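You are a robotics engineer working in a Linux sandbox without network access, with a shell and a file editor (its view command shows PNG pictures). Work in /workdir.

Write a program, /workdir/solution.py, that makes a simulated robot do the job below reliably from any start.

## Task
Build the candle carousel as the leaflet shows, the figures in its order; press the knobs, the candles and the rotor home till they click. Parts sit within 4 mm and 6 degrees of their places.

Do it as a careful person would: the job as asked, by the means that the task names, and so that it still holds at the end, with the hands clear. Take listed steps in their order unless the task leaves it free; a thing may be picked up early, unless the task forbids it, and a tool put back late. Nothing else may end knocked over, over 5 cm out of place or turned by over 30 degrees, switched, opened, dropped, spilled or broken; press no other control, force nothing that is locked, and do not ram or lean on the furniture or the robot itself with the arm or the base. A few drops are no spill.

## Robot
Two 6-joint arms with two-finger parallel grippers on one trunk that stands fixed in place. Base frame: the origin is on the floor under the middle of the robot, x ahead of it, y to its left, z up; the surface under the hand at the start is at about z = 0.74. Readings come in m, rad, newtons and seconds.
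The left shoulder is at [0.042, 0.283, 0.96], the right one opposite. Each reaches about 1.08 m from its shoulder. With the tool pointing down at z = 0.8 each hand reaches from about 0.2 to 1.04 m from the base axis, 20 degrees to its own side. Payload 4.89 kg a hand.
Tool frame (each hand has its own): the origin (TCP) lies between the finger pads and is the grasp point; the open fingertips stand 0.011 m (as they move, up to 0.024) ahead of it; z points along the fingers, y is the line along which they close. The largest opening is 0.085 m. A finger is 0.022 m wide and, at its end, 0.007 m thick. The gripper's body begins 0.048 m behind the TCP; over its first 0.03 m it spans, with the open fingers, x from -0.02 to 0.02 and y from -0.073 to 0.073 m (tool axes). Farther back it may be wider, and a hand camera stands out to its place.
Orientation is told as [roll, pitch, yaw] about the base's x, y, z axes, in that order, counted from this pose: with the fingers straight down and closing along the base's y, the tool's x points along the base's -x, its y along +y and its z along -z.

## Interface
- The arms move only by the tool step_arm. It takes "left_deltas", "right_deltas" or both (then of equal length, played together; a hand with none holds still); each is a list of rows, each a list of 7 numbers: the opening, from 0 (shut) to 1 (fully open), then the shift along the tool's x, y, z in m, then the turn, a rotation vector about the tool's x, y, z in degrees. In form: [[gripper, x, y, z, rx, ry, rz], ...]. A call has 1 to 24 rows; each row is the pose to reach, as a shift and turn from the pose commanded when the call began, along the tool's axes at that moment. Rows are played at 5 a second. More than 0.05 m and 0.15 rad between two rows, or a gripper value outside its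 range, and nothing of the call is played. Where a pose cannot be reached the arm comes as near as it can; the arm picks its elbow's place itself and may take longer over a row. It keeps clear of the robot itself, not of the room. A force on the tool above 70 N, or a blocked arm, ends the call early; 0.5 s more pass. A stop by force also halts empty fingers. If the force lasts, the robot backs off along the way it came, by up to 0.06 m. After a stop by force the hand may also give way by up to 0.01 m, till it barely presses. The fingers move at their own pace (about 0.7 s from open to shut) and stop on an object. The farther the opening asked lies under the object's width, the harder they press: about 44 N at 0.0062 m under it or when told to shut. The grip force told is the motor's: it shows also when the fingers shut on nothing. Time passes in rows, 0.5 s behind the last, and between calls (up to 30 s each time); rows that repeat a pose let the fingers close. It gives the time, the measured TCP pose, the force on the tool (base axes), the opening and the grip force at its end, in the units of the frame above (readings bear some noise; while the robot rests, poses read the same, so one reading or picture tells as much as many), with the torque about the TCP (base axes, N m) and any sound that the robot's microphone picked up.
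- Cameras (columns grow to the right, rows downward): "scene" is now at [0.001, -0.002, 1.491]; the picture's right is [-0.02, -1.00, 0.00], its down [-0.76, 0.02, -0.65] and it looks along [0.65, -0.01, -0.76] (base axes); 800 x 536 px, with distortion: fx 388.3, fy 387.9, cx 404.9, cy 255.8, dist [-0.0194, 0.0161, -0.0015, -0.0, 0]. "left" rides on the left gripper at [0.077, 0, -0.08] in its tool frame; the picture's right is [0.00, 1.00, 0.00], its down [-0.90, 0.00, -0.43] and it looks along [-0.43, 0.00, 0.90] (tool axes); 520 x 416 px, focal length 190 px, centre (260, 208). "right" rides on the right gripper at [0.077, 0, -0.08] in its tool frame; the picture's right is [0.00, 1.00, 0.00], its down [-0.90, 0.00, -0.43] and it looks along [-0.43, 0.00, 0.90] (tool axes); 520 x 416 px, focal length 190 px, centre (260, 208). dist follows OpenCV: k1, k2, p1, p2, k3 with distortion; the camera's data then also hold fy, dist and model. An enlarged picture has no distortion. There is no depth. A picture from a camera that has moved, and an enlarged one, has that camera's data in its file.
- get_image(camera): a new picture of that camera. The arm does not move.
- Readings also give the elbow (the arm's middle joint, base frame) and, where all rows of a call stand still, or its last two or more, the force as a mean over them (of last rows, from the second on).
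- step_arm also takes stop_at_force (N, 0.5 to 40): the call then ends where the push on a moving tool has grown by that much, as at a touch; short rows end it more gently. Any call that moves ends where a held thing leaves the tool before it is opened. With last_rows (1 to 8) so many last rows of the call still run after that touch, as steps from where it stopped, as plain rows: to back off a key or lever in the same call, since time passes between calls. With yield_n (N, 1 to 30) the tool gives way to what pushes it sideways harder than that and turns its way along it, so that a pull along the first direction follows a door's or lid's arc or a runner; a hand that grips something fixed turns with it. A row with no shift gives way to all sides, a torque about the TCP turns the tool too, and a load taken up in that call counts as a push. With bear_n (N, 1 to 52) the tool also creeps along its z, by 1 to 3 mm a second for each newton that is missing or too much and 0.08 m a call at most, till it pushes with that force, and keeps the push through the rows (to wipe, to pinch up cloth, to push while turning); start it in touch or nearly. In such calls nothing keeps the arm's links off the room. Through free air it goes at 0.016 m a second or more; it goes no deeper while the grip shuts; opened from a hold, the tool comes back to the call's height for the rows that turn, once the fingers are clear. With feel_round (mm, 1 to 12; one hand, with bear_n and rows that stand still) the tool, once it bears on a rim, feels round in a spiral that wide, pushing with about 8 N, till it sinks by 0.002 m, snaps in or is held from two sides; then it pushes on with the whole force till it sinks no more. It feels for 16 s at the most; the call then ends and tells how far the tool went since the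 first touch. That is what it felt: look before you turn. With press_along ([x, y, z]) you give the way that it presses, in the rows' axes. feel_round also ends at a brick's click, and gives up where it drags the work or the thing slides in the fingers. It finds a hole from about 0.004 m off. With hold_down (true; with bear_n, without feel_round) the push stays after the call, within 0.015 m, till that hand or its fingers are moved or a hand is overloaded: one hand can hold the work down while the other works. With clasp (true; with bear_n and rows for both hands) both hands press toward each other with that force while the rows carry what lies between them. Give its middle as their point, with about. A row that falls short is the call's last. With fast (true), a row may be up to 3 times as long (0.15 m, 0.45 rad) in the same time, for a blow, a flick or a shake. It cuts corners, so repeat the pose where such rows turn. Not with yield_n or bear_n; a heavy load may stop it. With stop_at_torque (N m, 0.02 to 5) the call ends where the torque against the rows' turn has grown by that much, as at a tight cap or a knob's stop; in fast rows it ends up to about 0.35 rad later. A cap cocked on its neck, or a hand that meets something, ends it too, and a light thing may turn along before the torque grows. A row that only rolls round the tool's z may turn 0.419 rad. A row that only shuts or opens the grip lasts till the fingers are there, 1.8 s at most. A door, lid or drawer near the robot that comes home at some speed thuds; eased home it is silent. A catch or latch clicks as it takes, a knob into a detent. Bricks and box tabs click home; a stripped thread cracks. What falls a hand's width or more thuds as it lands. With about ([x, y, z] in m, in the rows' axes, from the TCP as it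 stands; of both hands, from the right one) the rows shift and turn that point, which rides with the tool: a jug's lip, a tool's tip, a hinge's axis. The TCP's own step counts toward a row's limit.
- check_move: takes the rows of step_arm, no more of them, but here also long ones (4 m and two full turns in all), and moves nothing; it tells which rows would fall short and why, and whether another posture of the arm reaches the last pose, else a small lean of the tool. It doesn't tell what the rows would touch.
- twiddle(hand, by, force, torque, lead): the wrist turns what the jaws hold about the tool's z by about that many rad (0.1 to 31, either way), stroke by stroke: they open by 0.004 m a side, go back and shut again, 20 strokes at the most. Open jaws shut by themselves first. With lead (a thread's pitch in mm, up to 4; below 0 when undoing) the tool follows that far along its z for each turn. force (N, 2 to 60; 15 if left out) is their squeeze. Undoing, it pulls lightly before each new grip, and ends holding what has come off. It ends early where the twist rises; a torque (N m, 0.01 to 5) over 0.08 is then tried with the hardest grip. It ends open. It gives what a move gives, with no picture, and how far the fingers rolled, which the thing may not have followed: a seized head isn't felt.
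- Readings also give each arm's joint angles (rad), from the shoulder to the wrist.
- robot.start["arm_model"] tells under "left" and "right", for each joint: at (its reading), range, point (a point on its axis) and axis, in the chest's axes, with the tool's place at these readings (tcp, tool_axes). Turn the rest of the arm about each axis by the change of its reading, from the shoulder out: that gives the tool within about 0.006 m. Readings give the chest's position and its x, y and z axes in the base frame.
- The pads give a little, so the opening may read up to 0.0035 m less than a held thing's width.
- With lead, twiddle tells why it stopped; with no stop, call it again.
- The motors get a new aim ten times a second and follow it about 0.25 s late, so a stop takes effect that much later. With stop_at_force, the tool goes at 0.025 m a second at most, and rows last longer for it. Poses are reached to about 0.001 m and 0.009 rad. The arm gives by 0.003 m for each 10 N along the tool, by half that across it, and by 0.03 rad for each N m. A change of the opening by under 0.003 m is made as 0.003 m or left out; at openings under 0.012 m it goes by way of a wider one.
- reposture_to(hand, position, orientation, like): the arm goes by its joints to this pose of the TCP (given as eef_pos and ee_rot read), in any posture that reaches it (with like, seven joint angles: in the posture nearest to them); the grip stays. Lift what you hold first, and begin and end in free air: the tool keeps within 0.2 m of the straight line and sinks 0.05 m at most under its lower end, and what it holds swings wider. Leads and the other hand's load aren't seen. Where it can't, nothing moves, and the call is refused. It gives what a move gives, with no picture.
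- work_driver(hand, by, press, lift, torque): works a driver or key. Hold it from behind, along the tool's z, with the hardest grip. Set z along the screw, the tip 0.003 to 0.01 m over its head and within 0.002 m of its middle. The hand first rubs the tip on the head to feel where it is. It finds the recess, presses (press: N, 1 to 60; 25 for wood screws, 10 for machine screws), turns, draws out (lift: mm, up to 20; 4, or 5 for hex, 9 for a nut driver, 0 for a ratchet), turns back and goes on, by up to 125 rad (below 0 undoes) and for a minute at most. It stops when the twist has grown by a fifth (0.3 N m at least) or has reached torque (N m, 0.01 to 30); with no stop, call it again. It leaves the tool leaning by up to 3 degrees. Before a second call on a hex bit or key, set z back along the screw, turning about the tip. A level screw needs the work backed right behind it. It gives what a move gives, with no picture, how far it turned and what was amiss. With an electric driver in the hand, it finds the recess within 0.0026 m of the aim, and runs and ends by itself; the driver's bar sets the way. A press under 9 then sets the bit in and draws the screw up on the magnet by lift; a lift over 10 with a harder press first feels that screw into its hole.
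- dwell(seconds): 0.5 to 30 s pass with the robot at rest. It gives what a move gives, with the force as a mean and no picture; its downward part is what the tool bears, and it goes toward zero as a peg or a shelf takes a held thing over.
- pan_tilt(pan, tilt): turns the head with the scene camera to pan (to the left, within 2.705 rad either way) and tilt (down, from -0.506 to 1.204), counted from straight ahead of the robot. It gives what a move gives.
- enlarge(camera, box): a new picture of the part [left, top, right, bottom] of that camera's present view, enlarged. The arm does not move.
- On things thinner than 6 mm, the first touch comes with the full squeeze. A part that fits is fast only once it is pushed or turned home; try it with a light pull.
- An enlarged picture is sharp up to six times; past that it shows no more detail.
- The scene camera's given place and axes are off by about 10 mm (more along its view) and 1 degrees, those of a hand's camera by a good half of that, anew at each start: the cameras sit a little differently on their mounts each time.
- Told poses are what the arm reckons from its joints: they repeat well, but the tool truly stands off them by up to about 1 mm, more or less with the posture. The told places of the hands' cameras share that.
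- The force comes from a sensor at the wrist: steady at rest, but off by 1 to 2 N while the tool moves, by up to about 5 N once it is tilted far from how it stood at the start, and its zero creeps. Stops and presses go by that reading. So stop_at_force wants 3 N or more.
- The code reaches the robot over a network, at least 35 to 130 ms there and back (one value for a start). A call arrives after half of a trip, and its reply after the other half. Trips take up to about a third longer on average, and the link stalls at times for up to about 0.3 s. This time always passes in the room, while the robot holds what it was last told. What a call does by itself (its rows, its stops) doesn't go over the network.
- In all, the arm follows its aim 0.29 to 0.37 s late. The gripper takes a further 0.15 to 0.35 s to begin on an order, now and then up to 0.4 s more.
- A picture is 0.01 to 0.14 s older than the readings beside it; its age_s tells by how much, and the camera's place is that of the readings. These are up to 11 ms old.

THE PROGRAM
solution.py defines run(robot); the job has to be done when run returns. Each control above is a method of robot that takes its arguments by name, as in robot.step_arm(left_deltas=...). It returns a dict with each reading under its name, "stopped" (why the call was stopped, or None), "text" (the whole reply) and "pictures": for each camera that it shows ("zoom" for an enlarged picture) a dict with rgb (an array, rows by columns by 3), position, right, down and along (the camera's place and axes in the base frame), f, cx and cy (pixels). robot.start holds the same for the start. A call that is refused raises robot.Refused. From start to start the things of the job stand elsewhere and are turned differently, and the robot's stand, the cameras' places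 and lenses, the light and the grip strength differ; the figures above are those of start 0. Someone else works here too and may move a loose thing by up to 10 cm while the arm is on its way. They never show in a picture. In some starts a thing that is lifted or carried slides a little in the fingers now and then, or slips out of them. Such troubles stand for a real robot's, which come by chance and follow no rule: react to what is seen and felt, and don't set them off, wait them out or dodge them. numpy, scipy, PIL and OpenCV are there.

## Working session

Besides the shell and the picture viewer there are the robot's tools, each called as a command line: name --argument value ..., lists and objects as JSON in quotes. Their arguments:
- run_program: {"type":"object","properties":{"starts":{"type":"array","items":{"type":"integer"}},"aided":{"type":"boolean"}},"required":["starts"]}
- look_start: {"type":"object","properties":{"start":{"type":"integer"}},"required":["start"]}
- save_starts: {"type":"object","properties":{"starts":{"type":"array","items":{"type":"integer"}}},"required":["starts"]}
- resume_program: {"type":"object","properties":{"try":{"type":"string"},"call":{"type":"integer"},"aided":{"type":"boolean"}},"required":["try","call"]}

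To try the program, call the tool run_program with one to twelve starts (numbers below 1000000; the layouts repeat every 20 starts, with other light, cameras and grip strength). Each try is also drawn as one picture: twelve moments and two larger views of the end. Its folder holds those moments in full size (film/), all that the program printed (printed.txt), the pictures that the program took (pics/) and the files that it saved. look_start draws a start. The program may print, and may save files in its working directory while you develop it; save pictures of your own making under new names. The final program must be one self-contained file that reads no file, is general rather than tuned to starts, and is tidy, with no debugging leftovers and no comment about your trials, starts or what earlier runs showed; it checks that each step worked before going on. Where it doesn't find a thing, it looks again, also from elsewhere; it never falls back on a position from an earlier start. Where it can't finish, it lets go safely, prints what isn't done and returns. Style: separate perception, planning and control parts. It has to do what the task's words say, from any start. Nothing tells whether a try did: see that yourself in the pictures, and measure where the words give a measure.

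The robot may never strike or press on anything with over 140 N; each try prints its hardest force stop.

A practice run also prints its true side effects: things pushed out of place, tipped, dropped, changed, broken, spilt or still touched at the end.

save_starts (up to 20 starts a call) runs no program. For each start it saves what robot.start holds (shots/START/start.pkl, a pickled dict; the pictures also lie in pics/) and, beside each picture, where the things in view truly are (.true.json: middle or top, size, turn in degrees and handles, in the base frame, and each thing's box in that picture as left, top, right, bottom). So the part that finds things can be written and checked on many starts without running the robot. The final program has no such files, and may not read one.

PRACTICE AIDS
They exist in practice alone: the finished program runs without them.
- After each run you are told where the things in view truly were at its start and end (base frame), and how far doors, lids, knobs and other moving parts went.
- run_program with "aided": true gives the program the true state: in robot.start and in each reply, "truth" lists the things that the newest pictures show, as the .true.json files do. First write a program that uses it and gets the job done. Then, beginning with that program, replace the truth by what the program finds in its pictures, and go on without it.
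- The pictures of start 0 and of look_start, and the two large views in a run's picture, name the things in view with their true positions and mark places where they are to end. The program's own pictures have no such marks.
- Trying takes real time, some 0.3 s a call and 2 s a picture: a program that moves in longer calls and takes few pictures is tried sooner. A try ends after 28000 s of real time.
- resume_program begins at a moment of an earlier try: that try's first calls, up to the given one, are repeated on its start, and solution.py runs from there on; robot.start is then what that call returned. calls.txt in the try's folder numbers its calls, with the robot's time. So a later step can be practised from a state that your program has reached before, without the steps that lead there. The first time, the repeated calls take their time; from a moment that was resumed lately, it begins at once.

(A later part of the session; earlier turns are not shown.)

run_program --starts '[106,107,108,109,110,111,112,113]'

```text
start 106: the program ran to its end; ended at 1232 s after 872 calls; force stops 0; side effects: none; picture: runs/049_start106/film.png
truly, at the start (base frame, m): carousel base middle [0.495, -0.097, 0.756], turned 1.0 degrees; spindle bearing middle [0.674, -0.152, 0.749], turned -130.0 degrees; carousel spindle middle [0.774, -0.296, 0.832], turned 96.0 degrees; carousel turntable middle [0.52, 0.138, 0.752], turned -52.0 degrees; wooden fir middle [0.635, -0.204, 0.766], turned 148.0 degrees; wooden snowman middle [0.854, -0.379, 0.763], turned 61.0 degrees; wooden gnome middle [0.931, -0.341, 0.766], turned -23.0 degrees; carousel post middle [0.766, -0.227, 0.819], turned 96.0 degrees; carousel post middle [0.782, -0.364, 0.819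], turned 96.0 degrees; carousel crossbar middle [0.715, -0.054, 0.745], turned 6.0 degrees; post knob middle [0.626, -0.303, 0.749], turned 21.0 degrees; post knob middle [0.717, -0.165, 0.749], turned 109.0 degrees; carousel rotor middle [0.759, 0.093, 0.761], turned 90.0 degrees; carousel candle middle [0.715, -0.233, 0.778], turned 96.0 degrees; carousel candle middle [0.72, -0.278, 0.778], turned 96.0 degrees; carousel candle middle [0.725, -0.324, 0.778], turned 96.0 degrees
truly, at the end (base frame, m): carousel base middle [0.495, -0.097, 0.756], turned 1.0 degrees; spindle bearing middle [0.495, -0.096, 0.767], turned -129.0 degrees; carousel spindle middle [0.495, -0.097, 0.85], turned 92.0 degrees; carousel turntable middle [0.496, -0.096, 0.796], turned -102.0 degrees; wooden fir middle [0.506, -0.131, 0.817], turned -166.0 degrees; wooden snowman middle [0.52, -0.069, 0.815], turned 166.0 degrees; wooden gnome middle [0.461, -0.089, 0.817], turned -143.0 degrees; carousel post middle [0.421, -0.098, 0.832], turned 91.0 degrees; carousel post middle [0.569, -0.096, 0.832], turned 91.0 degrees; carousel crossbar middle [0.495, -0.096, 0.888], turned 1.0 degrees; post knob middle [0.569, -0.096, 0.906], turned -60.0 degrees; post knob middle [0.421, -0.098, 0.906], turned -60.0 degrees; carousel rotor middle [0.493, -0.098, 0.947], turned 91.0 degrees; carousel candle middle [0.549, -0.159, 0.791], turned 91.0 degrees; carousel candle middle [0.443, -0.161, 0.791], turned 30.0 degrees; carousel candle middle [0.441, -0.035, 0.791], turned 121.0 degrees
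[588]   TOP PRESS knob True
[831]   TOP PRESS rotor True
[859]   RIGHTED rotor
END t=1232 open []

real 1508 s, cpu 122, calls 872, pics 322

start 107: the program ran to its end; ended at 1299 s after 915 calls; force stops 0; side effects: none; picture: runs/049_start107/film.png
truly, at the start (base frame, m): carousel base middle [0.518, -0.02, 0.756], turned -1.0 degrees; spindle bearing middle [0.597, -0.309, 0.749], turned 121.0 degrees; carousel spindle middle [0.757, -0.238, 0.832], turned 94.0 degrees; carousel turntable middle [0.54, 0.168, 0.752], turned -73.0 degrees; wooden fir middle [0.866, -0.394, 0.766], turned 148.0 degrees; wooden snowman middle [0.634, -0.17, 0.763], turned 145.0 degrees; wooden gnome middle [0.62, -0.359, 0.766], turned -85.0 degrees; carousel post middle [0.752, -0.17, 0.819], turned 94.0 degrees; carousel post middle [0.762, -0.307, 0.819], turned 94.0 degrees; carousel crossbar middle [0.726, -0.062, 0.745], turned 18.0 degrees; post knob middle [0.66, 0.028, 0.749], turned 78.0 degrees; post knob middle [0.621, -0.255, 0.749], turned -63.0 degrees; carousel rotor middle [0.725, 0.227, 0.761], turned 108.0 degrees; carousel candle middle [0.701, -0.173, 0.778], turned 94.0 degrees; carousel candle middle [0.704, -0.219, 0.778], turned 94.0 degrees; carousel candle middle [0.707, -0.265, 0.778], turned 94.0 degrees
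truly, at the end (base frame, m): carousel base middle [0.518, -0.02, 0.756], turned -1.0 degrees; spindle bearing middle [0.518, -0.019, 0.767], turned 131.0 degrees; carousel spindle middle [0.518, -0.018, 0.85], turned 89.0 degrees; carousel turntable middle [0.518, -0.018, 0.796], turned -92.0 degrees; wooden fir middle [0.535, -0.05, 0.817], turned -2.0 degrees; wooden snowman middle [0.537, 0.013, 0.814], turned 146.0 degrees; wooden gnome middle [0.481, -0.017, 0.817], turned 3.0 degrees; carousel post middle [0.444, -0.018, 0.832], turned 89.0 degrees; carousel post middle [0.592, -0.02, 0.832], turned 89.0 degrees; carousel crossbar middle [0.519, -0.019, 0.888], turned -1.0 degrees; post knob middle [0.592, -0.02, 0.906], turned -46.0 degrees; post knob middle [0.444, -0.018, 0.906], turned 59.0 degrees; carousel rotor middle [0.517, -0.017, 0.947], turned -1.0 degrees; carousel candle middle [0.57, -0.083, 0.791], turned 74.0 degrees; carousel candle middle [0.464, -0.082, 0.791], turned 90.0 degrees; carousel candle middle [0.466, 0.044, 0.791], turned 119.0 degrees
Trouble: the turntable slipped out of the fingers.
Trouble: the turntable slid in the fingers.
Trouble: the rotor slid in the fingers.
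END t=1299 open []

real 1584 s, cpu 172, calls 915, pics 359

start 108: the program ran to its end; ended at 1082 s after 791 calls; force stops 0; side effects: none; picture: runs/049_start108/film.png
truly, at the start (base frame, m): carousel base middle [0.585, -0.07, 0.756], turned 90.0 degrees; spindle bearing middle [0.683, 0.102, 0.749], turned 135.0 degrees; carousel spindle middle [0.465, 0.17, 0.832], turned -88.0 degrees; carousel turntable middle [0.848, -0.163, 0.752], turned -61.0 degrees; wooden fir middle [0.589, 0.249, 0.766], turned 102.0 degrees; wooden snowman middle [0.711, 0.178, 0.763], turned -55.0 degrees; wooden gnome middle [0.355, 0.226, 0.766], turned 54.0 degrees; carousel post middle [0.468, 0.101, 0.819], turned -88.0 degrees; carousel post middle [0.462, 0.239, 0.819], turned -88.0 degrees; carousel crossbar middle [0.436, -0.029, 0.745], turned 101.0 degrees; post knob middle [0.74, -0.14, 0.749], turned -142.0 degrees; post knob middle [0.796, -0.02, 0.749], turned -124.0 degrees; carousel rotor middle [0.601, -0.298, 0.761], turned 179.0 degrees; carousel candle middle [0.52, 0.103, 0.778], turned -88.0 degrees; carousel candle middle [0.518, 0.149, 0.778], turned -88.0 degrees; carousel candle middle [0.516, 0.195, 0.778], turned -88.0 degrees
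truly, at the end (base frame, m): carousel base middle [0.585, -0.07, 0.756], turned 90.0 degrees; spindle bearing middle [0.585, -0.07, 0.767], turned 132.0 degrees; carousel spindle middle [0.586, -0.069, 0.85], turned -90.0 degrees; carousel turntable middle [0.586, -0.07, 0.796], turned -98.0 degrees; wooden fir middle [0.599, -0.103, 0.817], turned 72.0 degrees; wooden snowman middle [0.608, -0.041, 0.814], turned -40.0 degrees; wooden gnome middle [0.551, -0.064, 0.817], turned -169.0 degrees; carousel post middle [0.585, -0.144, 0.832], turned -90.0 degrees; carousel post middle [0.585, 0.004, 0.832], turned -89.0 degrees; carousel crossbar middle [0.585, -0.07, 0.888], turned 90.0 degrees; post knob middle [0.585, 0.004, 0.906], turned 51.0 degrees; post knob middle [0.585, -0.144, 0.906], turned -60.0 degrees; carousel rotor middle [0.587, -0.068, 0.947], turned 180.0 degrees; carousel candle middle [0.648, -0.017, 0.791], turned -30.0 degrees; carousel candle middle [0.648, -0.123, 0.791], turned -105.0 degrees; carousel candle middle [0.522, -0.123, 0.791], turned -135.0 degrees
END t=1082 open []

real 1344 s, cpu 121, calls 791, pics 295

start 109: the program ran to its end; ended at 1176 s after 850 calls; force stops 0; side effects: none; picture: runs/049_start109/film.png
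truly, at the start (base frame, m): carousel base middle [0.669, 0.036, 0.756], turned -94.0 degrees; spindle bearing middle [0.663, -0.143, 0.749], turned -178.0 degrees; carousel spindle middle [0.79, -0.234, 0.832], turned 89.0 degrees; carousel turntable middle [0.61, 0.235, 0.752], turned -113.0 degrees; wooden fir middle [0.862, -0.38, 0.766], turned 135.0 degrees; wooden snowman middle [0.614, -0.142, 0.763], turned -136.0 degrees; wooden gnome middle [0.604, -0.258, 0.766], turned -84.0 degrees; carousel post middle [0.791, -0.165, 0.819], turned 89.0 degrees; carousel post middle [0.788, -0.303, 0.819], turned 89.0 degrees; carousel crossbar middle [0.83, -0.035, 0.745], turned -85.0 degrees; post knob middle [0.582, -0.193, 0.749], turned -41.0 degrees; post knob middle [0.521, 0.034, 0.749], turned 154.0 degrees; carousel rotor middle [0.78, 0.235, 0.761], turned 90.0 degrees; carousel candle middle [0.739, -0.164, 0.778], turned 89.0 degrees; carousel candle middle [0.738, -0.21, 0.778], turned 89.0 degrees; carousel candle middle [0.737, -0.256, 0.778], turned 89.0 degrees
truly, at the end (base frame, m): carousel base middle [0.669, 0.036, 0.756], turned -94.0 degrees; spindle bearing middle [0.67, 0.037, 0.767], turned 174.0 degrees; carousel spindle middle [0.669, 0.036, 0.85], turned 88.0 degrees; carousel turntable middle [0.67, 0.037, 0.796], turned -84.0 degrees; wooden fir middle [0.691, 0.008, 0.817], turned 147.0 degrees; wooden snowman middle [0.684, 0.07, 0.815], turned -168.0 degrees; wooden gnome middle [0.634, 0.033, 0.816], turned -26.0 degrees; carousel post middle [0.664, -0.037, 0.832], turned 86.0 degrees; carousel post middle [0.675, 0.11, 0.832], turned 87.0 degrees; carousel crossbar middle [0.67, 0.037, 0.888], turned -94.0 degrees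; post knob middle [0.675, 0.11, 0.906], turned -169.0 degrees; post knob middle [0.664, -0.037, 0.906], turned -47.0 degrees; carousel rotor middle [0.668, 0.036, 0.947], turned 86.0 degrees; carousel candle middle [0.736, 0.085, 0.791], turned 55.0 degrees; carousel candle middle [0.728, -0.02, 0.791], turned 101.0 degrees; carousel candle middle [0.603, -0.012, 0.791], turned 86.0 degrees
[839]   RIGHTED rotor
END t=1176 open []

real 1481 s, cpu 121, calls 850, pics 312

start 110: the program ran to its end; ended at 1295 s after 941 calls; force stops 0; side effects: none; picture: runs/049_start110/film.png
truly, at the start (base frame, m): carousel base middle [0.657, 0.017, 0.756], turned -91.0 degrees; spindle bearing middle [0.524, -0.324, 0.749], turned 171.0 degrees; carousel spindle middle [0.811, -0.252, 0.832], turned 101.0 degrees; carousel turntable middle [0.51, 0.261, 0.752], turned 169.0 degrees; wooden fir middle [0.465, -0.133, 0.766], turned 11.0 degrees; wooden snowman middle [0.507, -0.189, 0.763], turned 123.0 degrees; wooden gnome middle [0.626, -0.234, 0.766], turned 129.0 degrees; carousel post middle [0.798, -0.184, 0.819], turned 101.0 degrees; carousel post middle [0.824, -0.32, 0.819], turned 101.0 degrees; carousel crossbar middle [0.809, 0.04, 0.745], turned 100.0 degrees; post knob middle [0.931, -0.29, 0.749], turned -5.0 degrees; post knob middle [0.515, -0.043, 0.749], turned -106.0 degrees; carousel rotor middle [0.767, 0.28, 0.761], turned -92.0 degrees; carousel candle middle [0.747, -0.194, 0.778], turned 101.0 degrees; carousel candle middle [0.756, -0.239, 0.778], turned 101.0 degrees; carousel candle middle [0.764, -0.284, 0.778], turned 101.0 degrees
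truly, at the end (base frame, m): carousel base middle [0.657, 0.017, 0.756], turned -91.0 degrees; carousel spindle middle [0.658, 0.016, 0.85], turned 105.0 degrees; carousel turntable middle [0.658, 0.016, 0.796], turned -89.0 degrees; wooden fir middle [0.677, -0.015, 0.816], turned 10.0 degrees; wooden snowman middle [0.676, 0.048, 0.815], turned 151.0 degrees; wooden gnome middle [0.622, 0.015, 0.817], turned -171.0 degrees; carousel post middle [0.657, -0.057, 0.832], turned 103.0 degrees; carousel post middle [0.658, 0.091, 0.832], turned 104.0 degrees; carousel crossbar middle [0.657, 0.017, 0.888], turned 89.0 degrees; post knob middle [0.657, -0.057, 0.906], turned -67.0 degrees; post knob middle [0.658, 0.091, 0.906], turned -172.0 degrees; carousel rotor middle [0.659, 0.015, 0.947], turned -91.0 degrees; carousel candle middle [0.721, 0.069, 0.791], turned 134.0 degrees; carousel candle middle [0.72, -0.037, 0.791], turned 104.0 degrees; carousel candle middle [0.594, -0.035, 0.791], turned 14.0 degrees; carousel candle middle [0.595, 0.07, 0.791], turned 176.0 degrees
Trouble: the turntable has been moved.
Trouble: the knob slid in the fingers.
END t=1295 open []

real 1560 s, cpu 155, calls 941, pics 353

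start 111: the program ran to its end; ended at 1184 s after 863 calls; force stops 0; side effects: none; picture: runs/049_start111/film.png
truly, at the start (base frame, m): carousel base middle [0.593, -0.048, 0.756], turned 171.0 degrees; spindle bearing middle [0.431, -0.224, 0.749], turned 107.0 degrees; carousel spindle middle [0.729, -0.359, 0.832], turned 92.0 degrees; carousel turntable middle [0.61, 0.231, 0.752], turned -180.0 degrees; wooden fir middle [0.876, -0.338, 0.766], turned -90.0 degrees; wooden snowman middle [0.762, -0.051, 0.763], turned -74.0 degrees; wooden gnome middle [0.586, -0.309, 0.766], turned 139.0 degrees; carousel post middle [0.727, -0.291, 0.819], turned 92.0 degrees; carousel post middle [0.731, -0.428, 0.819], turned 92.0 degrees; carousel crossbar middle [0.83, -0.098, 0.745], turned 89.0 degrees; post knob middle [0.612, -0.254, 0.749], turned -14.0 degrees; post knob middle [0.479, -0.409, 0.749], turned -7.0 degrees; carousel rotor middle [0.76, 0.202, 0.761], turned -179.0 degrees; carousel candle middle [0.675, -0.292, 0.778], turned 92.0 degrees; carousel candle middle [0.676, -0.338, 0.778], turned 92.0 degrees; carousel candle middle [0.678, -0.384, 0.778], turned 92.0 degrees
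truly, at the end (base frame, m): carousel base middle [0.593, -0.048, 0.756], turned 171.0 degrees; spindle bearing middle [0.593, -0.048, 0.767], turned 118.0 degrees; carousel spindle middle [0.593, -0.047, 0.85], turned 97.0 degrees; carousel turntable middle [0.593, -0.048, 0.796], turned 26.0 degrees; wooden fir middle [0.609, -0.08, 0.818], turned -21.0 degrees; wooden snowman middle [0.614, -0.017, 0.814], turned -97.0 degrees; wooden gnome middle [0.558, -0.044, 0.817], turned 146.0 degrees; carousel post middle [0.52, -0.035, 0.832], turned 96.0 degrees; carousel post middle [0.666, -0.06, 0.832], turned 111.0 degrees; carousel crossbar middle [0.593, -0.047, 0.888], turned 171.0 degrees; post knob middle [0.666, -0.06, 0.906], turned -110.0 degrees; post knob middle [0.52, -0.035, 0.906], turned 96.0 degrees; carousel rotor middle [0.592, -0.045, 0.947], turned 171.0 degrees; carousel candle middle [0.635, -0.118, 0.791], turned 111.0 degrees; carousel candle middle [0.531, -0.101, 0.791], turned 96.0 degrees; carousel candle middle [0.551, 0.023, 0.791], turned 81.0 degrees
Trouble: the spindle slipped out of the fingers.
END t=1184 open []

real 1399 s, cpu 129, calls 863, pics 333

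start 112: the program ran to its end; ended at 1146 s after 868 calls; force stops 0; side effects: none; picture: runs/049_start112/film.png
truly, at the start (base frame, m): carousel base middle [0.713, -0.038, 0.756], turned -94.0 degrees; spindle bearing middle [0.566, -0.259, 0.749], turned -70.0 degrees; carousel spindle middle [0.859, -0.315, 0.832], turned 85.0 degrees; carousel turntable middle [0.506, 0.157, 0.752], turned 177.0 degrees; wooden fir middle [0.673, -0.216, 0.766], turned -10.0 degrees; wooden snowman middle [0.555, -0.146, 0.763], turned 116.0 degrees; wooden gnome middle [0.512, -0.013, 0.766], turned 38.0 degrees; carousel post middle [0.865, -0.246, 0.819], turned 85.0 degrees; carousel post middle [0.853, -0.383, 0.819], turned 85.0 degrees; carousel crossbar middle [0.86, -0.025, 0.745], turned 84.0 degrees; post knob middle [0.622, -0.381, 0.749], turned -67.0 degrees; post knob middle [0.486, -0.191, 0.749], turned -86.0 degrees; carousel rotor middle [0.714, 0.256, 0.761], turned 98.0 degrees; carousel candle middle [0.813, -0.241, 0.778], turned 85.0 degrees; carousel candle middle [0.809, -0.287, 0.778], turned 85.0 degrees; carousel candle middle [0.805, -0.333, 0.778], turned 85.0 degrees
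truly, at the end (base frame, m): carousel base middle [0.714, -0.038, 0.756], turned -94.0 degrees; carousel spindle middle [0.713, -0.038, 0.85], turned 87.0 degrees; carousel turntable middle [0.713, -0.038, 0.796], turned 149.0 degrees; wooden fir middle [0.731, -0.07, 0.817], turned 46.0 degrees; wooden snowman middle [0.731, -0.008, 0.814], turned 115.0 degrees; wooden gnome middle [0.677, -0.038, 0.817], turned 34.0 degrees; carousel post middle [0.709, -0.112, 0.832], turned 86.0 degrees; carousel post middle [0.719, 0.036, 0.832], turned 86.0 degrees; carousel crossbar middle [0.714, -0.039, 0.888], turned 86.0 degrees; post knob middle [0.719, 0.036, 0.906], turned -169.0 degrees; post knob middle [0.709, -0.112, 0.906], turned 161.0 degrees; carousel rotor middle [0.714, -0.037, 0.947], turned 86.0 degrees; carousel candle middle [0.78, 0.01, 0.791], turned 112.0 degrees; carousel candle middle [0.773, -0.095, 0.791], turned 86.0 degrees; carousel candle middle [0.647, -0.086, 0.791], turned 86.0 degrees; carousel candle middle [0.655, 0.019, 0.791], turned 176.0 degrees
[838]   RIGHTED rotor
[857]   RIGHTED rotor
END t=1146 open []

real 1425 s, cpu 116, calls 868, pics 322

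start 113: the program ran to its end; ended at 1185 s after 885 calls; force stops 0; side effects: none; picture: runs/049_start113/film.png
truly, at the start (base frame, m): carousel base middle [0.663, 0.076, 0.756], turned -89.0 degrees; spindle bearing middle [0.502, -0.182, 0.749], turned -169.0 degrees; carousel spindle middle [0.784, -0.142, 0.832], turned 94.0 degrees; carousel turntable middle [0.458, 0.242, 0.752], turned 127.0 degrees; wooden fir middle [0.598, -0.167, 0.766], turned -119.0 degrees; wooden snowman middle [0.774, -0.271, 0.763], turned 129.0 degrees; wooden gnome middle [0.917, -0.257, 0.766], turned 73.0 degrees; carousel post middle [0.78, -0.073, 0.819], turned 94.0 degrees; carousel post middle [0.789, -0.211, 0.819], turned 94.0 degrees; carousel crossbar middle [0.493, -0.014, 0.745], turned 76.0 degrees; post knob middle [0.923, -0.203, 0.749], turned 144.0 degrees; post knob middle [0.596, -0.106, 0.749], turned 115.0 degrees; carousel rotor middle [0.706, 0.35, 0.761], turned 91.0 degrees; carousel candle middle [0.728, -0.077, 0.778], turned 94.0 degrees; carousel candle middle [0.731, -0.123, 0.778], turned 94.0 degrees; carousel candle middle [0.734, -0.169, 0.778], turned 94.0 degrees
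truly, at the end (base frame, m): carousel base middle [0.663, 0.076, 0.756], turned -89.0 degrees; spindle bearing middle [0.663, 0.076, 0.767], turned -172.0 degrees; carousel spindle middle [0.664, 0.076, 0.85], turned 90.0 degrees; carousel turntable middle [0.663, 0.075, 0.796], turned 35.0 degrees; wooden fir middle [0.684, 0.046, 0.817], turned 46.0 degrees; wooden snowman middle [0.678, 0.108, 0.814], turned 129.0 degrees; wooden gnome middle [0.627, 0.073, 0.817], turned -3.0 degrees; carousel post middle [0.665, 0.002, 0.832], turned 91.0 degrees; carousel post middle [0.663, 0.15, 0.832], turned 91.0 degrees; carousel crossbar middle [0.663, 0.075, 0.888], turned 91.0 degrees; post knob middle [0.665, 0.002, 0.906], turned -36.0 degrees; post knob middle [0.663, 0.15, 0.906], turned -165.0 degrees; carousel rotor middle [0.665, 0.077, 0.947], turned 90.0 degrees; carousel candle middle [0.726, 0.13, 0.791], turned 82.0 degrees; carousel candle middle [0.727, 0.024, 0.791], turned 105.0 degrees; carousel candle middle [0.601, 0.023, 0.791], turned 1.0 degrees
[874]   RIGHTED rotor
END t=1185 open []

real 1425 s, cpu 128, calls 885, pics 311
```

View /workdir/runs/049_start113/film.png

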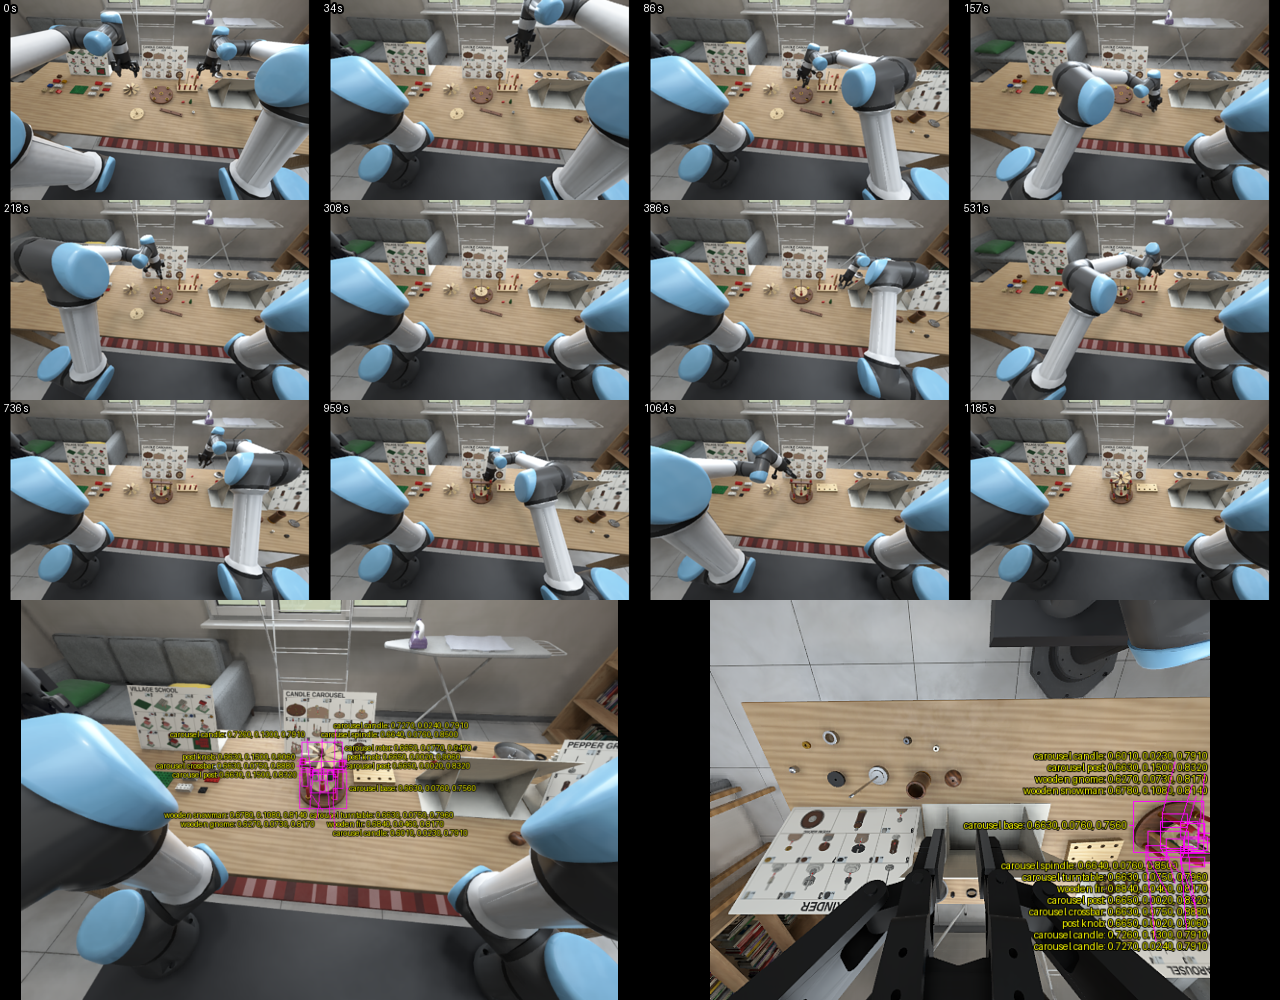

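```bash
cd /workdir && ls -t tmp/*.png | head -30; ls runs/001*/ runs/001*/pics runs/002*/pics 2>/dev/null | head -40; ls *.png 2>/dev/null
```

```text
tmp/a.png
tmp/c.png
tmp/b.png
tmp/b2.png
tmp/b1.png
tmp/e.png
tmp/d.png
tmp/f.png
tmp/m4.png
tmp/m3.png
tmp/m2.png
tmp/m1.png
tmp/m0.png
runs/002_start1/pics:
000_scene.png
```

```bash
cd /workdir && ls runs | head -30 | tr '\n' ' '; find runs/00[0-6]* -name "*.png" -o -name "*.jpg" | head -40; python - <<'EOF'
from PIL import Image
import glob
for f in sorted(glob.glob('tmp/*.png')): print(f,Image.open(f).size)
EOF
```

```text
002_start1 003_start0 004_start1 004_start10 004_start11 004_start12 004_start13 004_start2 004_start3 004_start4 004_start5 004_start6 004_start7 004_start9 005_start0 006_start0 007_start0 008_start0 009_start0 009_start1 009_start2 009_start3 009_start4 009_start5 009_start6 009_start7 009_start8 009_start9 010_start10 010_start11 runs/002_start1/pics/000_scene.png
runs/003_start0/film.png
runs/004_start1/pics/001_zoom.png
runs/004_start1/film.png
runs/004_start10/film.png
runs/004_start11/film.png
runs/004_start12/film.png
runs/004_start13/film.png
runs/004_start2/film.png
runs/004_start3/film.png
runs/004_start4/film.png
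runs/004_start5/film.png
runs/004_start6/film.png
runs/004_start7/film.png
runs/004_start9/film.png
runs/005_start0/film.png
runs/006_start0/film.png
tmp/a.png (1560, 624)
tmp/b.png (780, 208)
tmp/b1.png (2496, 250)
tmp/b2.png (2808, 250)
tmp/c.png (1040, 208)
tmp/d.png (1560, 1248)
tmp/e.png (1456, 416)
tmp/f.png (1560, 1664)
tmp/m0.png (1600, 1072)
tmp/m1.png (1600, 1072)
tmp/m2.png (1600, 1072)
tmp/m3.png (1600, 1072)
tmp/m4.png (1600, 1072)
```

View /workdir/runs/004_start1/pics/001_zoom.png

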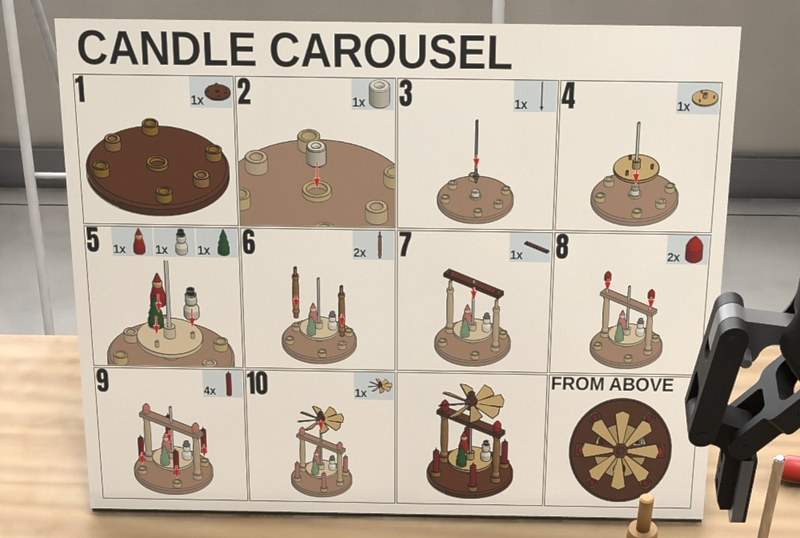

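run_program --starts '[114,115,116,117,118,119,120,121]'

```text
start 114: the program ran to its end; ended at 1708 s after 1077 calls; force stops 0; side effects: none; picture: runs/050_start114/film.png
truly, at the start (base frame, m): carousel base middle [0.566, -0.091, 0.756], turned -20.0 degrees; spindle bearing middle [0.394, -0.377, 0.749], turned 154.0 degrees; carousel spindle middle [0.727, -0.341, 0.832], turned 88.0 degrees; carousel turntable middle [0.576, 0.201, 0.752], turned -77.0 degrees; wooden fir middle [0.784, -0.418, 0.766], turned -171.0 degrees; wooden snowman middle [0.54, -0.31, 0.763], turned 60.0 degrees; wooden gnome middle [0.461, -0.321, 0.766], turned -165.0 degrees; carousel post middle [0.729, -0.272, 0.819], turned 88.0 degrees; carousel post middle [0.724, -0.41, 0.819], turned 88.0 degrees; carousel crossbar middle [0.764, -0.067, 0.745], turned -91.0 degrees; post knob middle [0.856, -0.331, 0.749], turned 152.0 degrees; post knob middle [0.617, -0.274, 0.749], turned -102.0 degrees; carousel rotor middle [0.73, 0.135, 0.761], turned 90.0 degrees; carousel candle middle [0.677, -0.27, 0.778], turned 88.0 degrees; carousel candle middle [0.675, -0.316, 0.778], turned 88.0 degrees; carousel candle middle [0.674, -0.362, 0.778], turned 88.0 degrees
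truly, at the end (base frame, m): carousel base middle [0.566, -0.091, 0.756], turned -20.0 degrees; carousel spindle middle [0.562, -0.086, 0.85], turned 87.0 degrees; carousel turntable middle [0.565, -0.089, 0.796], turned -101.0 degrees; wooden fir middle [0.576, -0.123, 0.82], turned -176.0 degrees; wooden snowman middle [0.588, -0.061, 0.814], turned 70.0 degrees; wooden gnome middle [0.528, -0.081, 0.814], turned -112.0 degrees; carousel post middle [0.497, -0.066, 0.832], turned 85.0 degrees; carousel post middle [0.635, -0.117, 0.832], turned 100.0 degrees; carousel crossbar middle [0.795, -0.067, 0.745], turned -89.0 degrees; post knob middle [0.856, -0.331, 0.749], turned 152.0 degrees; post knob middle [0.617, -0.274, 0.749], turned -102.0 degrees; carousel rotor middle [0.73, 0.135, 0.761], turned 90.0 degrees; carousel candle middle [0.677, -0.27, 0.778], turned 88.0 degrees; carousel candle middle [0.675, -0.316, 0.778], turned 88.0 degrees; carousel candle middle [0.674, -0.362, 0.778], turned 88.0 degrees; carousel candle middle [0.672, -0.408, 0.778], turned 88.0 degrees
 bearing.
Trouble: the bearing is not home.
Trouble: the crossbar slipped out of the fingers.
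Trouble: there is no way to get at the crossbar.
Trouble: there is no way to get at the crossbar.
Trouble: there is no way to get at the crossbar.
Trouble: there is no way to get at the crossbar.
Trouble: there is no way to get at the crossbar.
Trouble: there is no way to get at the crossbar.
Trouble: there is no way to get at the crossbar.
Trouble: there is no way to get at the crossbar.
Trouble: there is no way to get at the crossbar.
Not done: crossbar, knob, knob, candle, candle, candle, candle, rotor.
END t=1708 open ['crossbar', 'knob', 'knob', 'candle', 'candle', 'candle', 'candle', 'rotor']

real 1645 s, cpu 229, calls 1077, pics 509

start 115: the program ran to its end; ended at 1284 s after 903 calls; force stops 0; side effects: none; picture: runs/050_start115/film.png
truly, at the start (base frame, m): carousel base middle [0.615, 0.072, 0.756], turned -83.0 degrees; spindle bearing middle [0.412, -0.149, 0.749], turned 57.0 degrees; carousel spindle middle [0.72, -0.194, 0.832], turned 74.0 degrees; carousel turntable middle [0.422, 0.19, 0.752], turned 169.0 degrees; wooden fir middle [0.471, -0.024, 0.766], turned -31.0 degrees; wooden snowman middle [0.516, -0.145, 0.763], turned -135.0 degrees; wooden gnome middle [0.848, -0.218, 0.766], turned -38.0 degrees; carousel post middle [0.739, -0.127, 0.819], turned 74.0 degrees; carousel post middle [0.701, -0.26, 0.819], turned 74.0 degrees; carousel crossbar middle [0.761, 0.043, 0.745], turned -90.0 degrees; post knob middle [0.531, -0.071, 0.749], turned -152.0 degrees; post knob middle [0.426, -0.104, 0.749], turned -142.0 degrees; carousel rotor middle [0.68, 0.319, 0.761], turned 65.0 degrees; carousel candle middle [0.689, -0.113, 0.778], turned 74.0 degrees; carousel candle middle [0.676, -0.157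, 0.778], turned 74.0 degrees; carousel candle middle [0.663, -0.201, 0.778], turned 74.0 degrees
truly, at the end (base frame, m): carousel base middle [0.615, 0.072, 0.756], turned -83.0 degrees; carousel spindle middle [0.615, 0.072, 0.85], turned 83.0 degrees; carousel turntable middle [0.614, 0.073, 0.796], turned 158.0 degrees; wooden fir middle [0.636, 0.044, 0.817], turned -9.0 degrees; wooden snowman middle [0.628, 0.106, 0.814], turned -143.0 degrees; wooden gnome middle [0.579, 0.067, 0.817], turned -106.0 degrees; carousel post middle [0.623, -0.001, 0.832], turned 82.0 degrees; carousel post middle [0.606, 0.146, 0.832], turned 81.0 degrees; carousel crossbar middle [0.614, 0.073, 0.888], turned -83.0 degrees; post knob middle [0.606, 0.146, 0.906], turned 51.0 degrees; post knob middle [0.623, -0.001, 0.906], turned 112.0 degrees; carousel rotor middle [0.616, 0.072, 0.947], turned 52.0 degrees; carousel candle middle [0.671, 0.132, 0.791], turned 97.0 degrees; carousel candle middle [0.683, 0.027, 0.791], turned 82.0 degrees; carousel candle middle [0.558, 0.013, 0.791], turned 81.0 degrees; carousel candle middle [0.546, 0.118, 0.791], turned -173.0 degrees
Trouble: the knob is not where it was.
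[871]   NOT HOME rotor [ -1.    3.4   0.5  -1.1  -1.  -89.9]
[892]   RIGHTED rotor
END t=1284 open []

real 1543 s, cpu 150, calls 903, pics 341

start 116: the program ran to its end; ended at 1075 s after 806 calls; force stops 0; side effects: none; picture: runs/050_start116/film.png
truly, at the start (base frame, m): carousel base middle [0.629, -0.038, 0.756], turned -4.0 degrees; spindle bearing middle [0.847, -0.389, 0.749], turned 171.0 degrees; carousel spindle middle [0.738, -0.258, 0.832], turned 103.0 degrees; carousel turntable middle [0.449, 0.181, 0.752], turned 43.0 degrees; wooden fir middle [0.449, -0.292, 0.766], turned -22.0 degrees; wooden snowman middle [0.594, -0.27, 0.763], turned 47.0 degrees; wooden gnome middle [0.436, -0.125, 0.766], turned 104.0 degrees; carousel post middle [0.722, -0.191, 0.819], turned 103.0 degrees; carousel post middle [0.754, -0.326, 0.819], turned 103.0 degrees; carousel crossbar middle [0.784, -0.049, 0.745], turned 92.0 degrees; post knob middle [0.5, -0.294, 0.749], turned -117.0 degrees; post knob middle [0.484, -0.079, 0.749], turned -33.0 degrees; carousel rotor middle [0.65, 0.191, 0.761], turned 121.0 degrees; carousel candle middle [0.672, -0.203, 0.778], turned 103.0 degrees; carousel candle middle [0.682, -0.248, 0.778], turned 103.0 degrees; carousel candle middle [0.693, -0.293, 0.778], turned 103.0 degrees
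truly, at the end (base frame, m): carousel base middle [0.629, -0.038, 0.756], turned -4.0 degrees; carousel spindle middle [0.629, -0.038, 0.85], turned 101.0 degrees; carousel turntable middle [0.628, -0.038, 0.796], turned 25.0 degrees; wooden fir middle [0.644, -0.071, 0.817], turned -10.0 degrees; wooden snowman middle [0.649, -0.008, 0.814], turned 10.0 degrees; wooden gnome middle [0.592, -0.035, 0.817], turned 97.0 degrees; carousel post middle [0.555, -0.033, 0.832], turned 101.0 degrees; carousel post middle [0.703, -0.043, 0.832], turned 101.0 degrees; carousel crossbar middle [0.628, -0.038, 0.888], turned -4.0 degrees; post knob middle [0.703, -0.043, 0.906], turned -49.0 degrees; post knob middle [0.555, -0.033, 0.906], turned 80.0 degrees; carousel rotor middle [0.63, -0.038, 0.947], turned 132.0 degrees; carousel candle middle [0.678, -0.104, 0.791], turned 86.0 degrees; carousel candle middle [0.572, -0.097, 0.791], turned 101.0 degrees; carousel candle middle [0.58, 0.028, 0.791], turned 131.0 degrees; carousel candle middle [0.685, 0.021, 0.791], turned 101.0 degrees
[795]   RIGHTED rotor
END t=1075 open []

real 1339 s, cpu 123, calls 806, pics 302

start 117: the program ran to its end; ended at 1052 s after 795 calls; force stops 0; side effects: none; picture: runs/050_start117/film.png
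truly, at the start (base frame, m): carousel base middle [0.699, -0.046, 0.756], turned -90.0 degrees; spindle bearing middle [0.563, -0.163, 0.749], turned 145.0 degrees; carousel spindle middle [0.873, -0.284, 0.832], turned 94.0 degrees; carousel turntable middle [0.565, 0.178, 0.752], turned 73.0 degrees; wooden fir middle [0.736, -0.343, 0.766], turned -65.0 degrees; wooden snowman middle [0.721, -0.271, 0.763], turned 76.0 degrees; wooden gnome middle [0.945, -0.331, 0.766], turned 16.0 degrees; carousel post middle [0.868, -0.215, 0.819], turned 94.0 degrees; carousel post middle [0.878, -0.353, 0.819], turned 94.0 degrees; carousel crossbar middle [0.862, -0.028, 0.745], turned -70.0 degrees; post knob middle [0.532, 0.002, 0.749], turned -52.0 degrees; post knob middle [0.623, -0.243, 0.749], turned 165.0 degrees; carousel rotor middle [0.728, 0.261, 0.761], turned -92.0 degrees; carousel candle middle [0.816, -0.219, 0.778], turned 94.0 degrees; carousel candle middle [0.82, -0.265, 0.778], turned 94.0 degrees; carousel candle middle [0.823, -0.311, 0.778], turned 94.0 degrees
truly, at the end (base frame, m): carousel base middle [0.699, -0.046, 0.756], turned -90.0 degrees; spindle bearing middle [0.699, -0.046, 0.767], turned 148.0 degrees; carousel spindle middle [0.698, -0.045, 0.85], turned 89.0 degrees; carousel turntable middle [0.698, -0.045, 0.796], turned 25.0 degrees; wooden fir middle [0.714, -0.078, 0.817], turned 40.0 degrees; wooden snowman middle [0.719, -0.016, 0.814], turned 76.0 degrees; wooden gnome middle [0.662, -0.042, 0.817], turned 75.0 degrees; carousel post middle [0.699, -0.12, 0.832], turned 90.0 degrees; carousel post middle [0.699, 0.028, 0.832], turned 90.0 degrees; carousel crossbar middle [0.699, -0.046, 0.888], turned -90.0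 degrees; post knob middle [0.699, -0.12, 0.906], turned 166.0 degrees; post knob middle [0.699, 0.028, 0.906], turned -164.0 degrees; carousel rotor middle [0.698, -0.045, 0.947], turned -90.0 degrees; carousel candle middle [0.762, 0.007, 0.791], turned 121.0 degrees; carousel candle middle [0.762, -0.099, 0.791], turned 104.0 degrees; carousel candle middle [0.636, -0.098, 0.791], turned 15.0 degrees
END t=1052 open []

real 1332 s, cpu 107, calls 795, pics 299

start 118: the program ran to its end; ended at 1081 s after 813 calls; force stops 0; side effects: none; picture: runs/050_start118/film.png
truly, at the start (base frame, m): carousel base middle [0.604, 0.074, 0.756], turned -90.0 degrees; spindle bearing middle [0.581, -0.173, 0.749], turned -145.0 degrees; carousel spindle middle [0.763, -0.161, 0.832], turned 79.0 degrees; carousel turntable middle [0.502, 0.283, 0.752], turned -96.0 degrees; wooden fir middle [0.392, -0.002, 0.766], turned 161.0 degrees; wooden snowman middle [0.487, -0.179, 0.763], turned -154.0 degrees; wooden gnome middle [0.517, -0.058, 0.766], turned 78.0 degrees; carousel post middle [0.776, -0.094, 0.819], turned 79.0 degrees; carousel post middle [0.75, -0.229, 0.819], turned 79.0 degrees; carousel crossbar middle [0.767, 0.098, 0.745], turned -90.0 degrees; post knob middle [0.434, -0.245, 0.749], turned -174.0 degrees; post knob middle [0.462, 0.034, 0.749], turned -148.0 degrees; carousel rotor middle [0.689, 0.297, 0.761], turned 76.0 degrees; carousel candle middle [0.725, -0.084, 0.778], turned 79.0 degrees; carousel candle middle [0.716, -0.129, 0.778], turned 79.0 degrees; carousel candle middle [0.707, -0.174, 0.778], turned 79.0 degrees
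truly, at the end (base frame, m): carousel base middle [0.604, 0.074, 0.756], turned -90.0 degrees; carousel spindle middle [0.605, 0.074, 0.85], turned 74.0 degrees; carousel turntable middle [0.604, 0.074, 0.796], turned -89.0 degrees; wooden fir middle [0.623, 0.043, 0.817], turned 56.0 degrees; wooden snowman middle [0.622, 0.106, 0.814], turned -153.0 degrees; wooden gnome middle [0.569, 0.073, 0.817], turned 137.0 degrees; carousel post middle [0.604, 0.0, 0.832], turned 75.0 degrees; carousel post middle [0.604, 0.148, 0.832], turned 75.0 degrees; carousel crossbar middle [0.604, 0.073, 0.888], turned -90.0 degrees; post knob middle [0.604, 0.0, 0.906], turned -46.0 degrees; post knob middle [0.604, 0.148, 0.906], turned 59.0 degrees; carousel rotor middle [0.606, 0.075, 0.947], turned 90.0 degrees; carousel candle middle [0.667, 0.126, 0.791], turned 75.0 degrees; carousel candle middle [0.666, 0.021, 0.791], turned 135.0 degrees; carousel candle middle [0.541, 0.021, 0.791], turned 75.0 degrees; carousel candle middle [0.541, 0.127, 0.791], turned 120.0 degrees
Trouble: there is no clear route.
END t=1081 open []

real 1349 s, cpu 118, calls 813, pics 311

start 119: the program ran to its end; ended at 1150 s after 861 calls; force stops 0; side effects: none; picture: runs/050_start119/film.png
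truly, at the start (base frame, m): carousel base middle [0.668, -0.019, 0.756], turned -89.0 degrees; spindle bearing middle [0.643, -0.319, 0.749], turned 36.0 degrees; carousel spindle middle [0.82, -0.242, 0.832], turned 89.0 degrees; carousel turntable middle [0.478, 0.147, 0.752], turned 21.0 degrees; wooden fir middle [0.825, 0.018, 0.766], turned 2.0 degrees; wooden snowman middle [0.533, -0.24, 0.763], turned 161.0 degrees; wooden gnome middle [0.569, -0.151, 0.766], turned 13.0 degrees; carousel post middle [0.821, -0.173, 0.819], turned 89.0 degrees; carousel post middle [0.819, -0.311, 0.819], turned 89.0 degrees; carousel crossbar middle [0.484, -0.045, 0.745], turned 95.0 degrees; post knob middle [0.417, -0.254, 0.749], turned -8.0 degrees; post knob middle [0.592, -0.254, 0.749], turned 47.0 degrees; carousel rotor middle [0.746, 0.193, 0.761], turned 103.0 degrees; carousel candle middle [0.769, -0.172, 0.778], turned 89.0 degrees; carousel candle middle [0.769, -0.218, 0.778], turned 89.0 degrees; carousel candle middle [0.768, -0.264, 0.778], turned 89.0 degrees
truly, at the end (base frame, m): carousel base middle [0.669, -0.019, 0.756], turned -88.0 degrees; carousel spindle middle [0.669, -0.019, 0.85], turned 90.0 degrees; carousel turntable middle [0.668, -0.018, 0.796], turned -92.0 degrees; wooden fir middle [0.686, -0.05, 0.816], turned 34.0 degrees; wooden snowman middle [0.688, 0.012, 0.814], turned 165.0 degrees; wooden gnome middle [0.632, -0.017, 0.817], turned 45.0 degrees; carousel post middle [0.671, -0.093, 0.832], turned 92.0 degrees; carousel post middle [0.667, 0.055, 0.832], turned 92.0 degrees; carousel crossbar middle [0.669, -0.018, 0.888], turned 92.0 degrees; post knob middle [0.671, -0.093, 0.906], turned -94.0 degrees; post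 knob middle [0.667, 0.055, 0.906], turned -163.0 degrees; carousel rotor middle [0.671, -0.02, 0.947], turned 91.0 degrees; carousel candle middle [0.73, 0.035, 0.791], turned 92.0 degrees; carousel candle middle [0.733, -0.07, 0.791], turned 92.0 degrees; carousel candle middle [0.607, -0.074, 0.791], turned 2.0 degrees; carousel candle middle [0.604, 0.032, 0.791], turned 167.0 degrees
Trouble: the turntable slid in the fingers.
Trouble: the knob slid in the fingers.
[850]   RIGHTED rotor
END t=1150 open []

real 1403 s, cpu 119, calls 861, pics 325

start 120: the program ran to its end; ended at 1070 s after 807 calls; force stops 0; side effects: none; picture: runs/050_start120/film.png
truly, at the start (base frame, m): carousel base middle [0.595, 0.048, 0.756], turned -180.0 degrees; spindle bearing middle [0.435, -0.036, 0.749], turned -100.0 degrees; carousel spindle middle [0.751, -0.215, 0.832], turned 96.0 degrees; carousel turntable middle [0.536, 0.242, 0.752], turned 62.0 degrees; wooden fir middle [0.525, -0.183, 0.766], turned -50.0 degrees; wooden snowman middle [0.454, -0.135, 0.763], turned 124.0 degrees; wooden gnome middle [0.405, -0.149, 0.766], turned 91.0 degrees; carousel post middle [0.744, -0.147, 0.819], turned 96.0 degrees; carousel post middle [0.758, -0.284, 0.819], turned 96.0 degrees; carousel crossbar middle [0.755, 0.056, 0.745], turned -93.0 degrees; post knob middle [0.434, -0.268, 0.749], turned -110.0 degrees; post knob middle [0.415, -0.074, 0.749], turned 171.0 degrees; carousel rotor middle [0.709, 0.251, 0.761], turned 86.0 degrees; carousel candle middle [0.692, -0.152, 0.778], turned 96.0 degrees; carousel candle middle [0.697, -0.198, 0.778], turned 96.0 degrees; carousel candle middle [0.701, -0.243, 0.778], turned 96.0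 degrees
truly, at the end (base frame, m): carousel base middle [0.595, 0.048, 0.756], turned -179.0 degrees; spindle bearing middle [0.596, 0.048, 0.767], turned -80.0 degrees; carousel spindle middle [0.595, 0.048, 0.85], turned 91.0 degrees; carousel turntable middle [0.596, 0.048, 0.796], turned 35.0 degrees; wooden fir middle [0.616, 0.018, 0.817], turned -4.0 degrees; wooden snowman middle [0.611, 0.082, 0.815], turned 124.0 degrees; wooden gnome middle [0.559, 0.045, 0.817], turned 132.0 degrees; carousel post middle [0.522, 0.048, 0.832], turned 91.0 degrees; carousel post middle [0.67, 0.049, 0.832], turned 91.0 degrees; carousel crossbar middle [0.596, 0.049, 0.888], turned -180.0 degrees; post knob middle [0.522, 0.048, 0.906], turned -149.0 degrees; post knob middle [0.67, 0.049, 0.906], turned -43.0 degrees; carousel rotor middle [0.594, 0.048, 0.947], turned 91.0 degrees; carousel candle middle [0.649, -0.014, 0.791], turned 91.0 degrees; carousel candle middle [0.543, -0.015, 0.791], turned 60.0 degrees; carousel candle middle [0.542, 0.111, 0.791], turned 141.0 degrees
Trouble: a move is out of reach.
END t=1070 open []

real 1404 s, cpu 142, calls 807, pics 300

start 121: the program ran to its end; ended at 613 s after 211 calls; force stops 0; side effects: none; picture: runs/050_start121/film.png
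truly, at the start (base frame, m): carousel base middle [0.423, 0.051, 0.756], turned 122.0 degrees; spindle bearing middle [0.652, -0.296, 0.749], turned -140.0 degrees; carousel spindle middle [0.672, -0.148, 0.832], turned 92.0 degrees; carousel turntable middle [0.489, 0.288, 0.752], turned -157.0 degrees; wooden fir middle [0.409, -0.14, 0.766], turned -166.0 degrees; wooden snowman middle [0.55, -0.278, 0.763], turned 140.0 degrees; wooden gnome middle [0.546, -0.177, 0.766], turned 55.0 degrees; carousel post middle [0.669, -0.079, 0.819], turned 92.0 degrees; carousel post middle [0.675, -0.217, 0.819], turned 92.0 degrees; carousel crossbar middle [0.684, 0.107, 0.745], turned -109.0 degrees; post knob middle [0.867, -0.204, 0.749], turned 33.0 degrees; post knob middle [0.776, -0.166, 0.749], turned 1.0 degrees; carousel rotor middle [0.672, 0.306, 0.761], turned 101.0 degrees; carousel candle middle [0.617, -0.081, 0.778], turned 92.0 degrees; carousel candle middle [0.619, -0.127, 0.778], turned 92.0 degrees; carousel candle middle [0.621, -0.173, 0.778], turned 92.0 degrees
truly, at the end (base frame, m): carousel base middle [0.423, 0.051, 0.756], turned 122.0 degrees; spindle bearing middle [0.652, -0.296, 0.749], turned -140.0 degrees; carousel spindle middle [0.672, -0.148, 0.832], turned 92.0 degrees; carousel turntable middle [0.489, 0.288, 0.752], turned -157.0 degrees; wooden fir middle [0.409, -0.14, 0.766], turned -166.0 degrees; wooden snowman middle [0.55, -0.278, 0.763], turned 140.0 degrees; wooden gnome middle [0.546, -0.177, 0.766], turned 55.0 degrees; carousel post middle [0.669, -0.079, 0.819], turned 92.0 degrees; carousel post middle [0.675, -0.217, 0.819], turned 92.0 degrees; carousel crossbar middle [0.684, 0.107, 0.745], turned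 -109.0 degrees; post knob middle [0.867, -0.204, 0.749], turned 33.0 degrees; post knob middle [0.776, -0.166, 0.749], turned 1.0 degrees; carousel rotor middle [0.672, 0.306, 0.761], turned 101.0 degrees; carousel candle middle [0.617, -0.081, 0.778], turned 92.0 degrees; carousel candle middle [0.619, -0.127, 0.778], turned 92.0 degrees; carousel candle middle [0.621, -0.173, 0.778], turned 92.0 degrees
Trouble: the bearing has been moved.
Trouble: there is no clear route.
Trouble: there is no clear route.
Trouble: there is no clear route.
Trouble: there is no clear route.
Trouble: there is no clear route.
Trouble: there is no clear route.
Trouble: there is no clear route.
Trouble: there is no clear route.
Trouble: there is no clear route.
Not done: bearing, spindle, turntable, gnome, snowman, fir, post, post, crossbar, knob, knob, candle, candle, candle, candle, rotor.
END t=613 open ['bearing', 'spindle', 'turntable', 'gnome', 'snowman', 'fir', 'post', 'post', 'crossbar', 'knob', 'knob', 'candle', 'candle', 'candle', 'candle', 'rotor']

real 716 s, cpu 204, calls 211, pics 87
```

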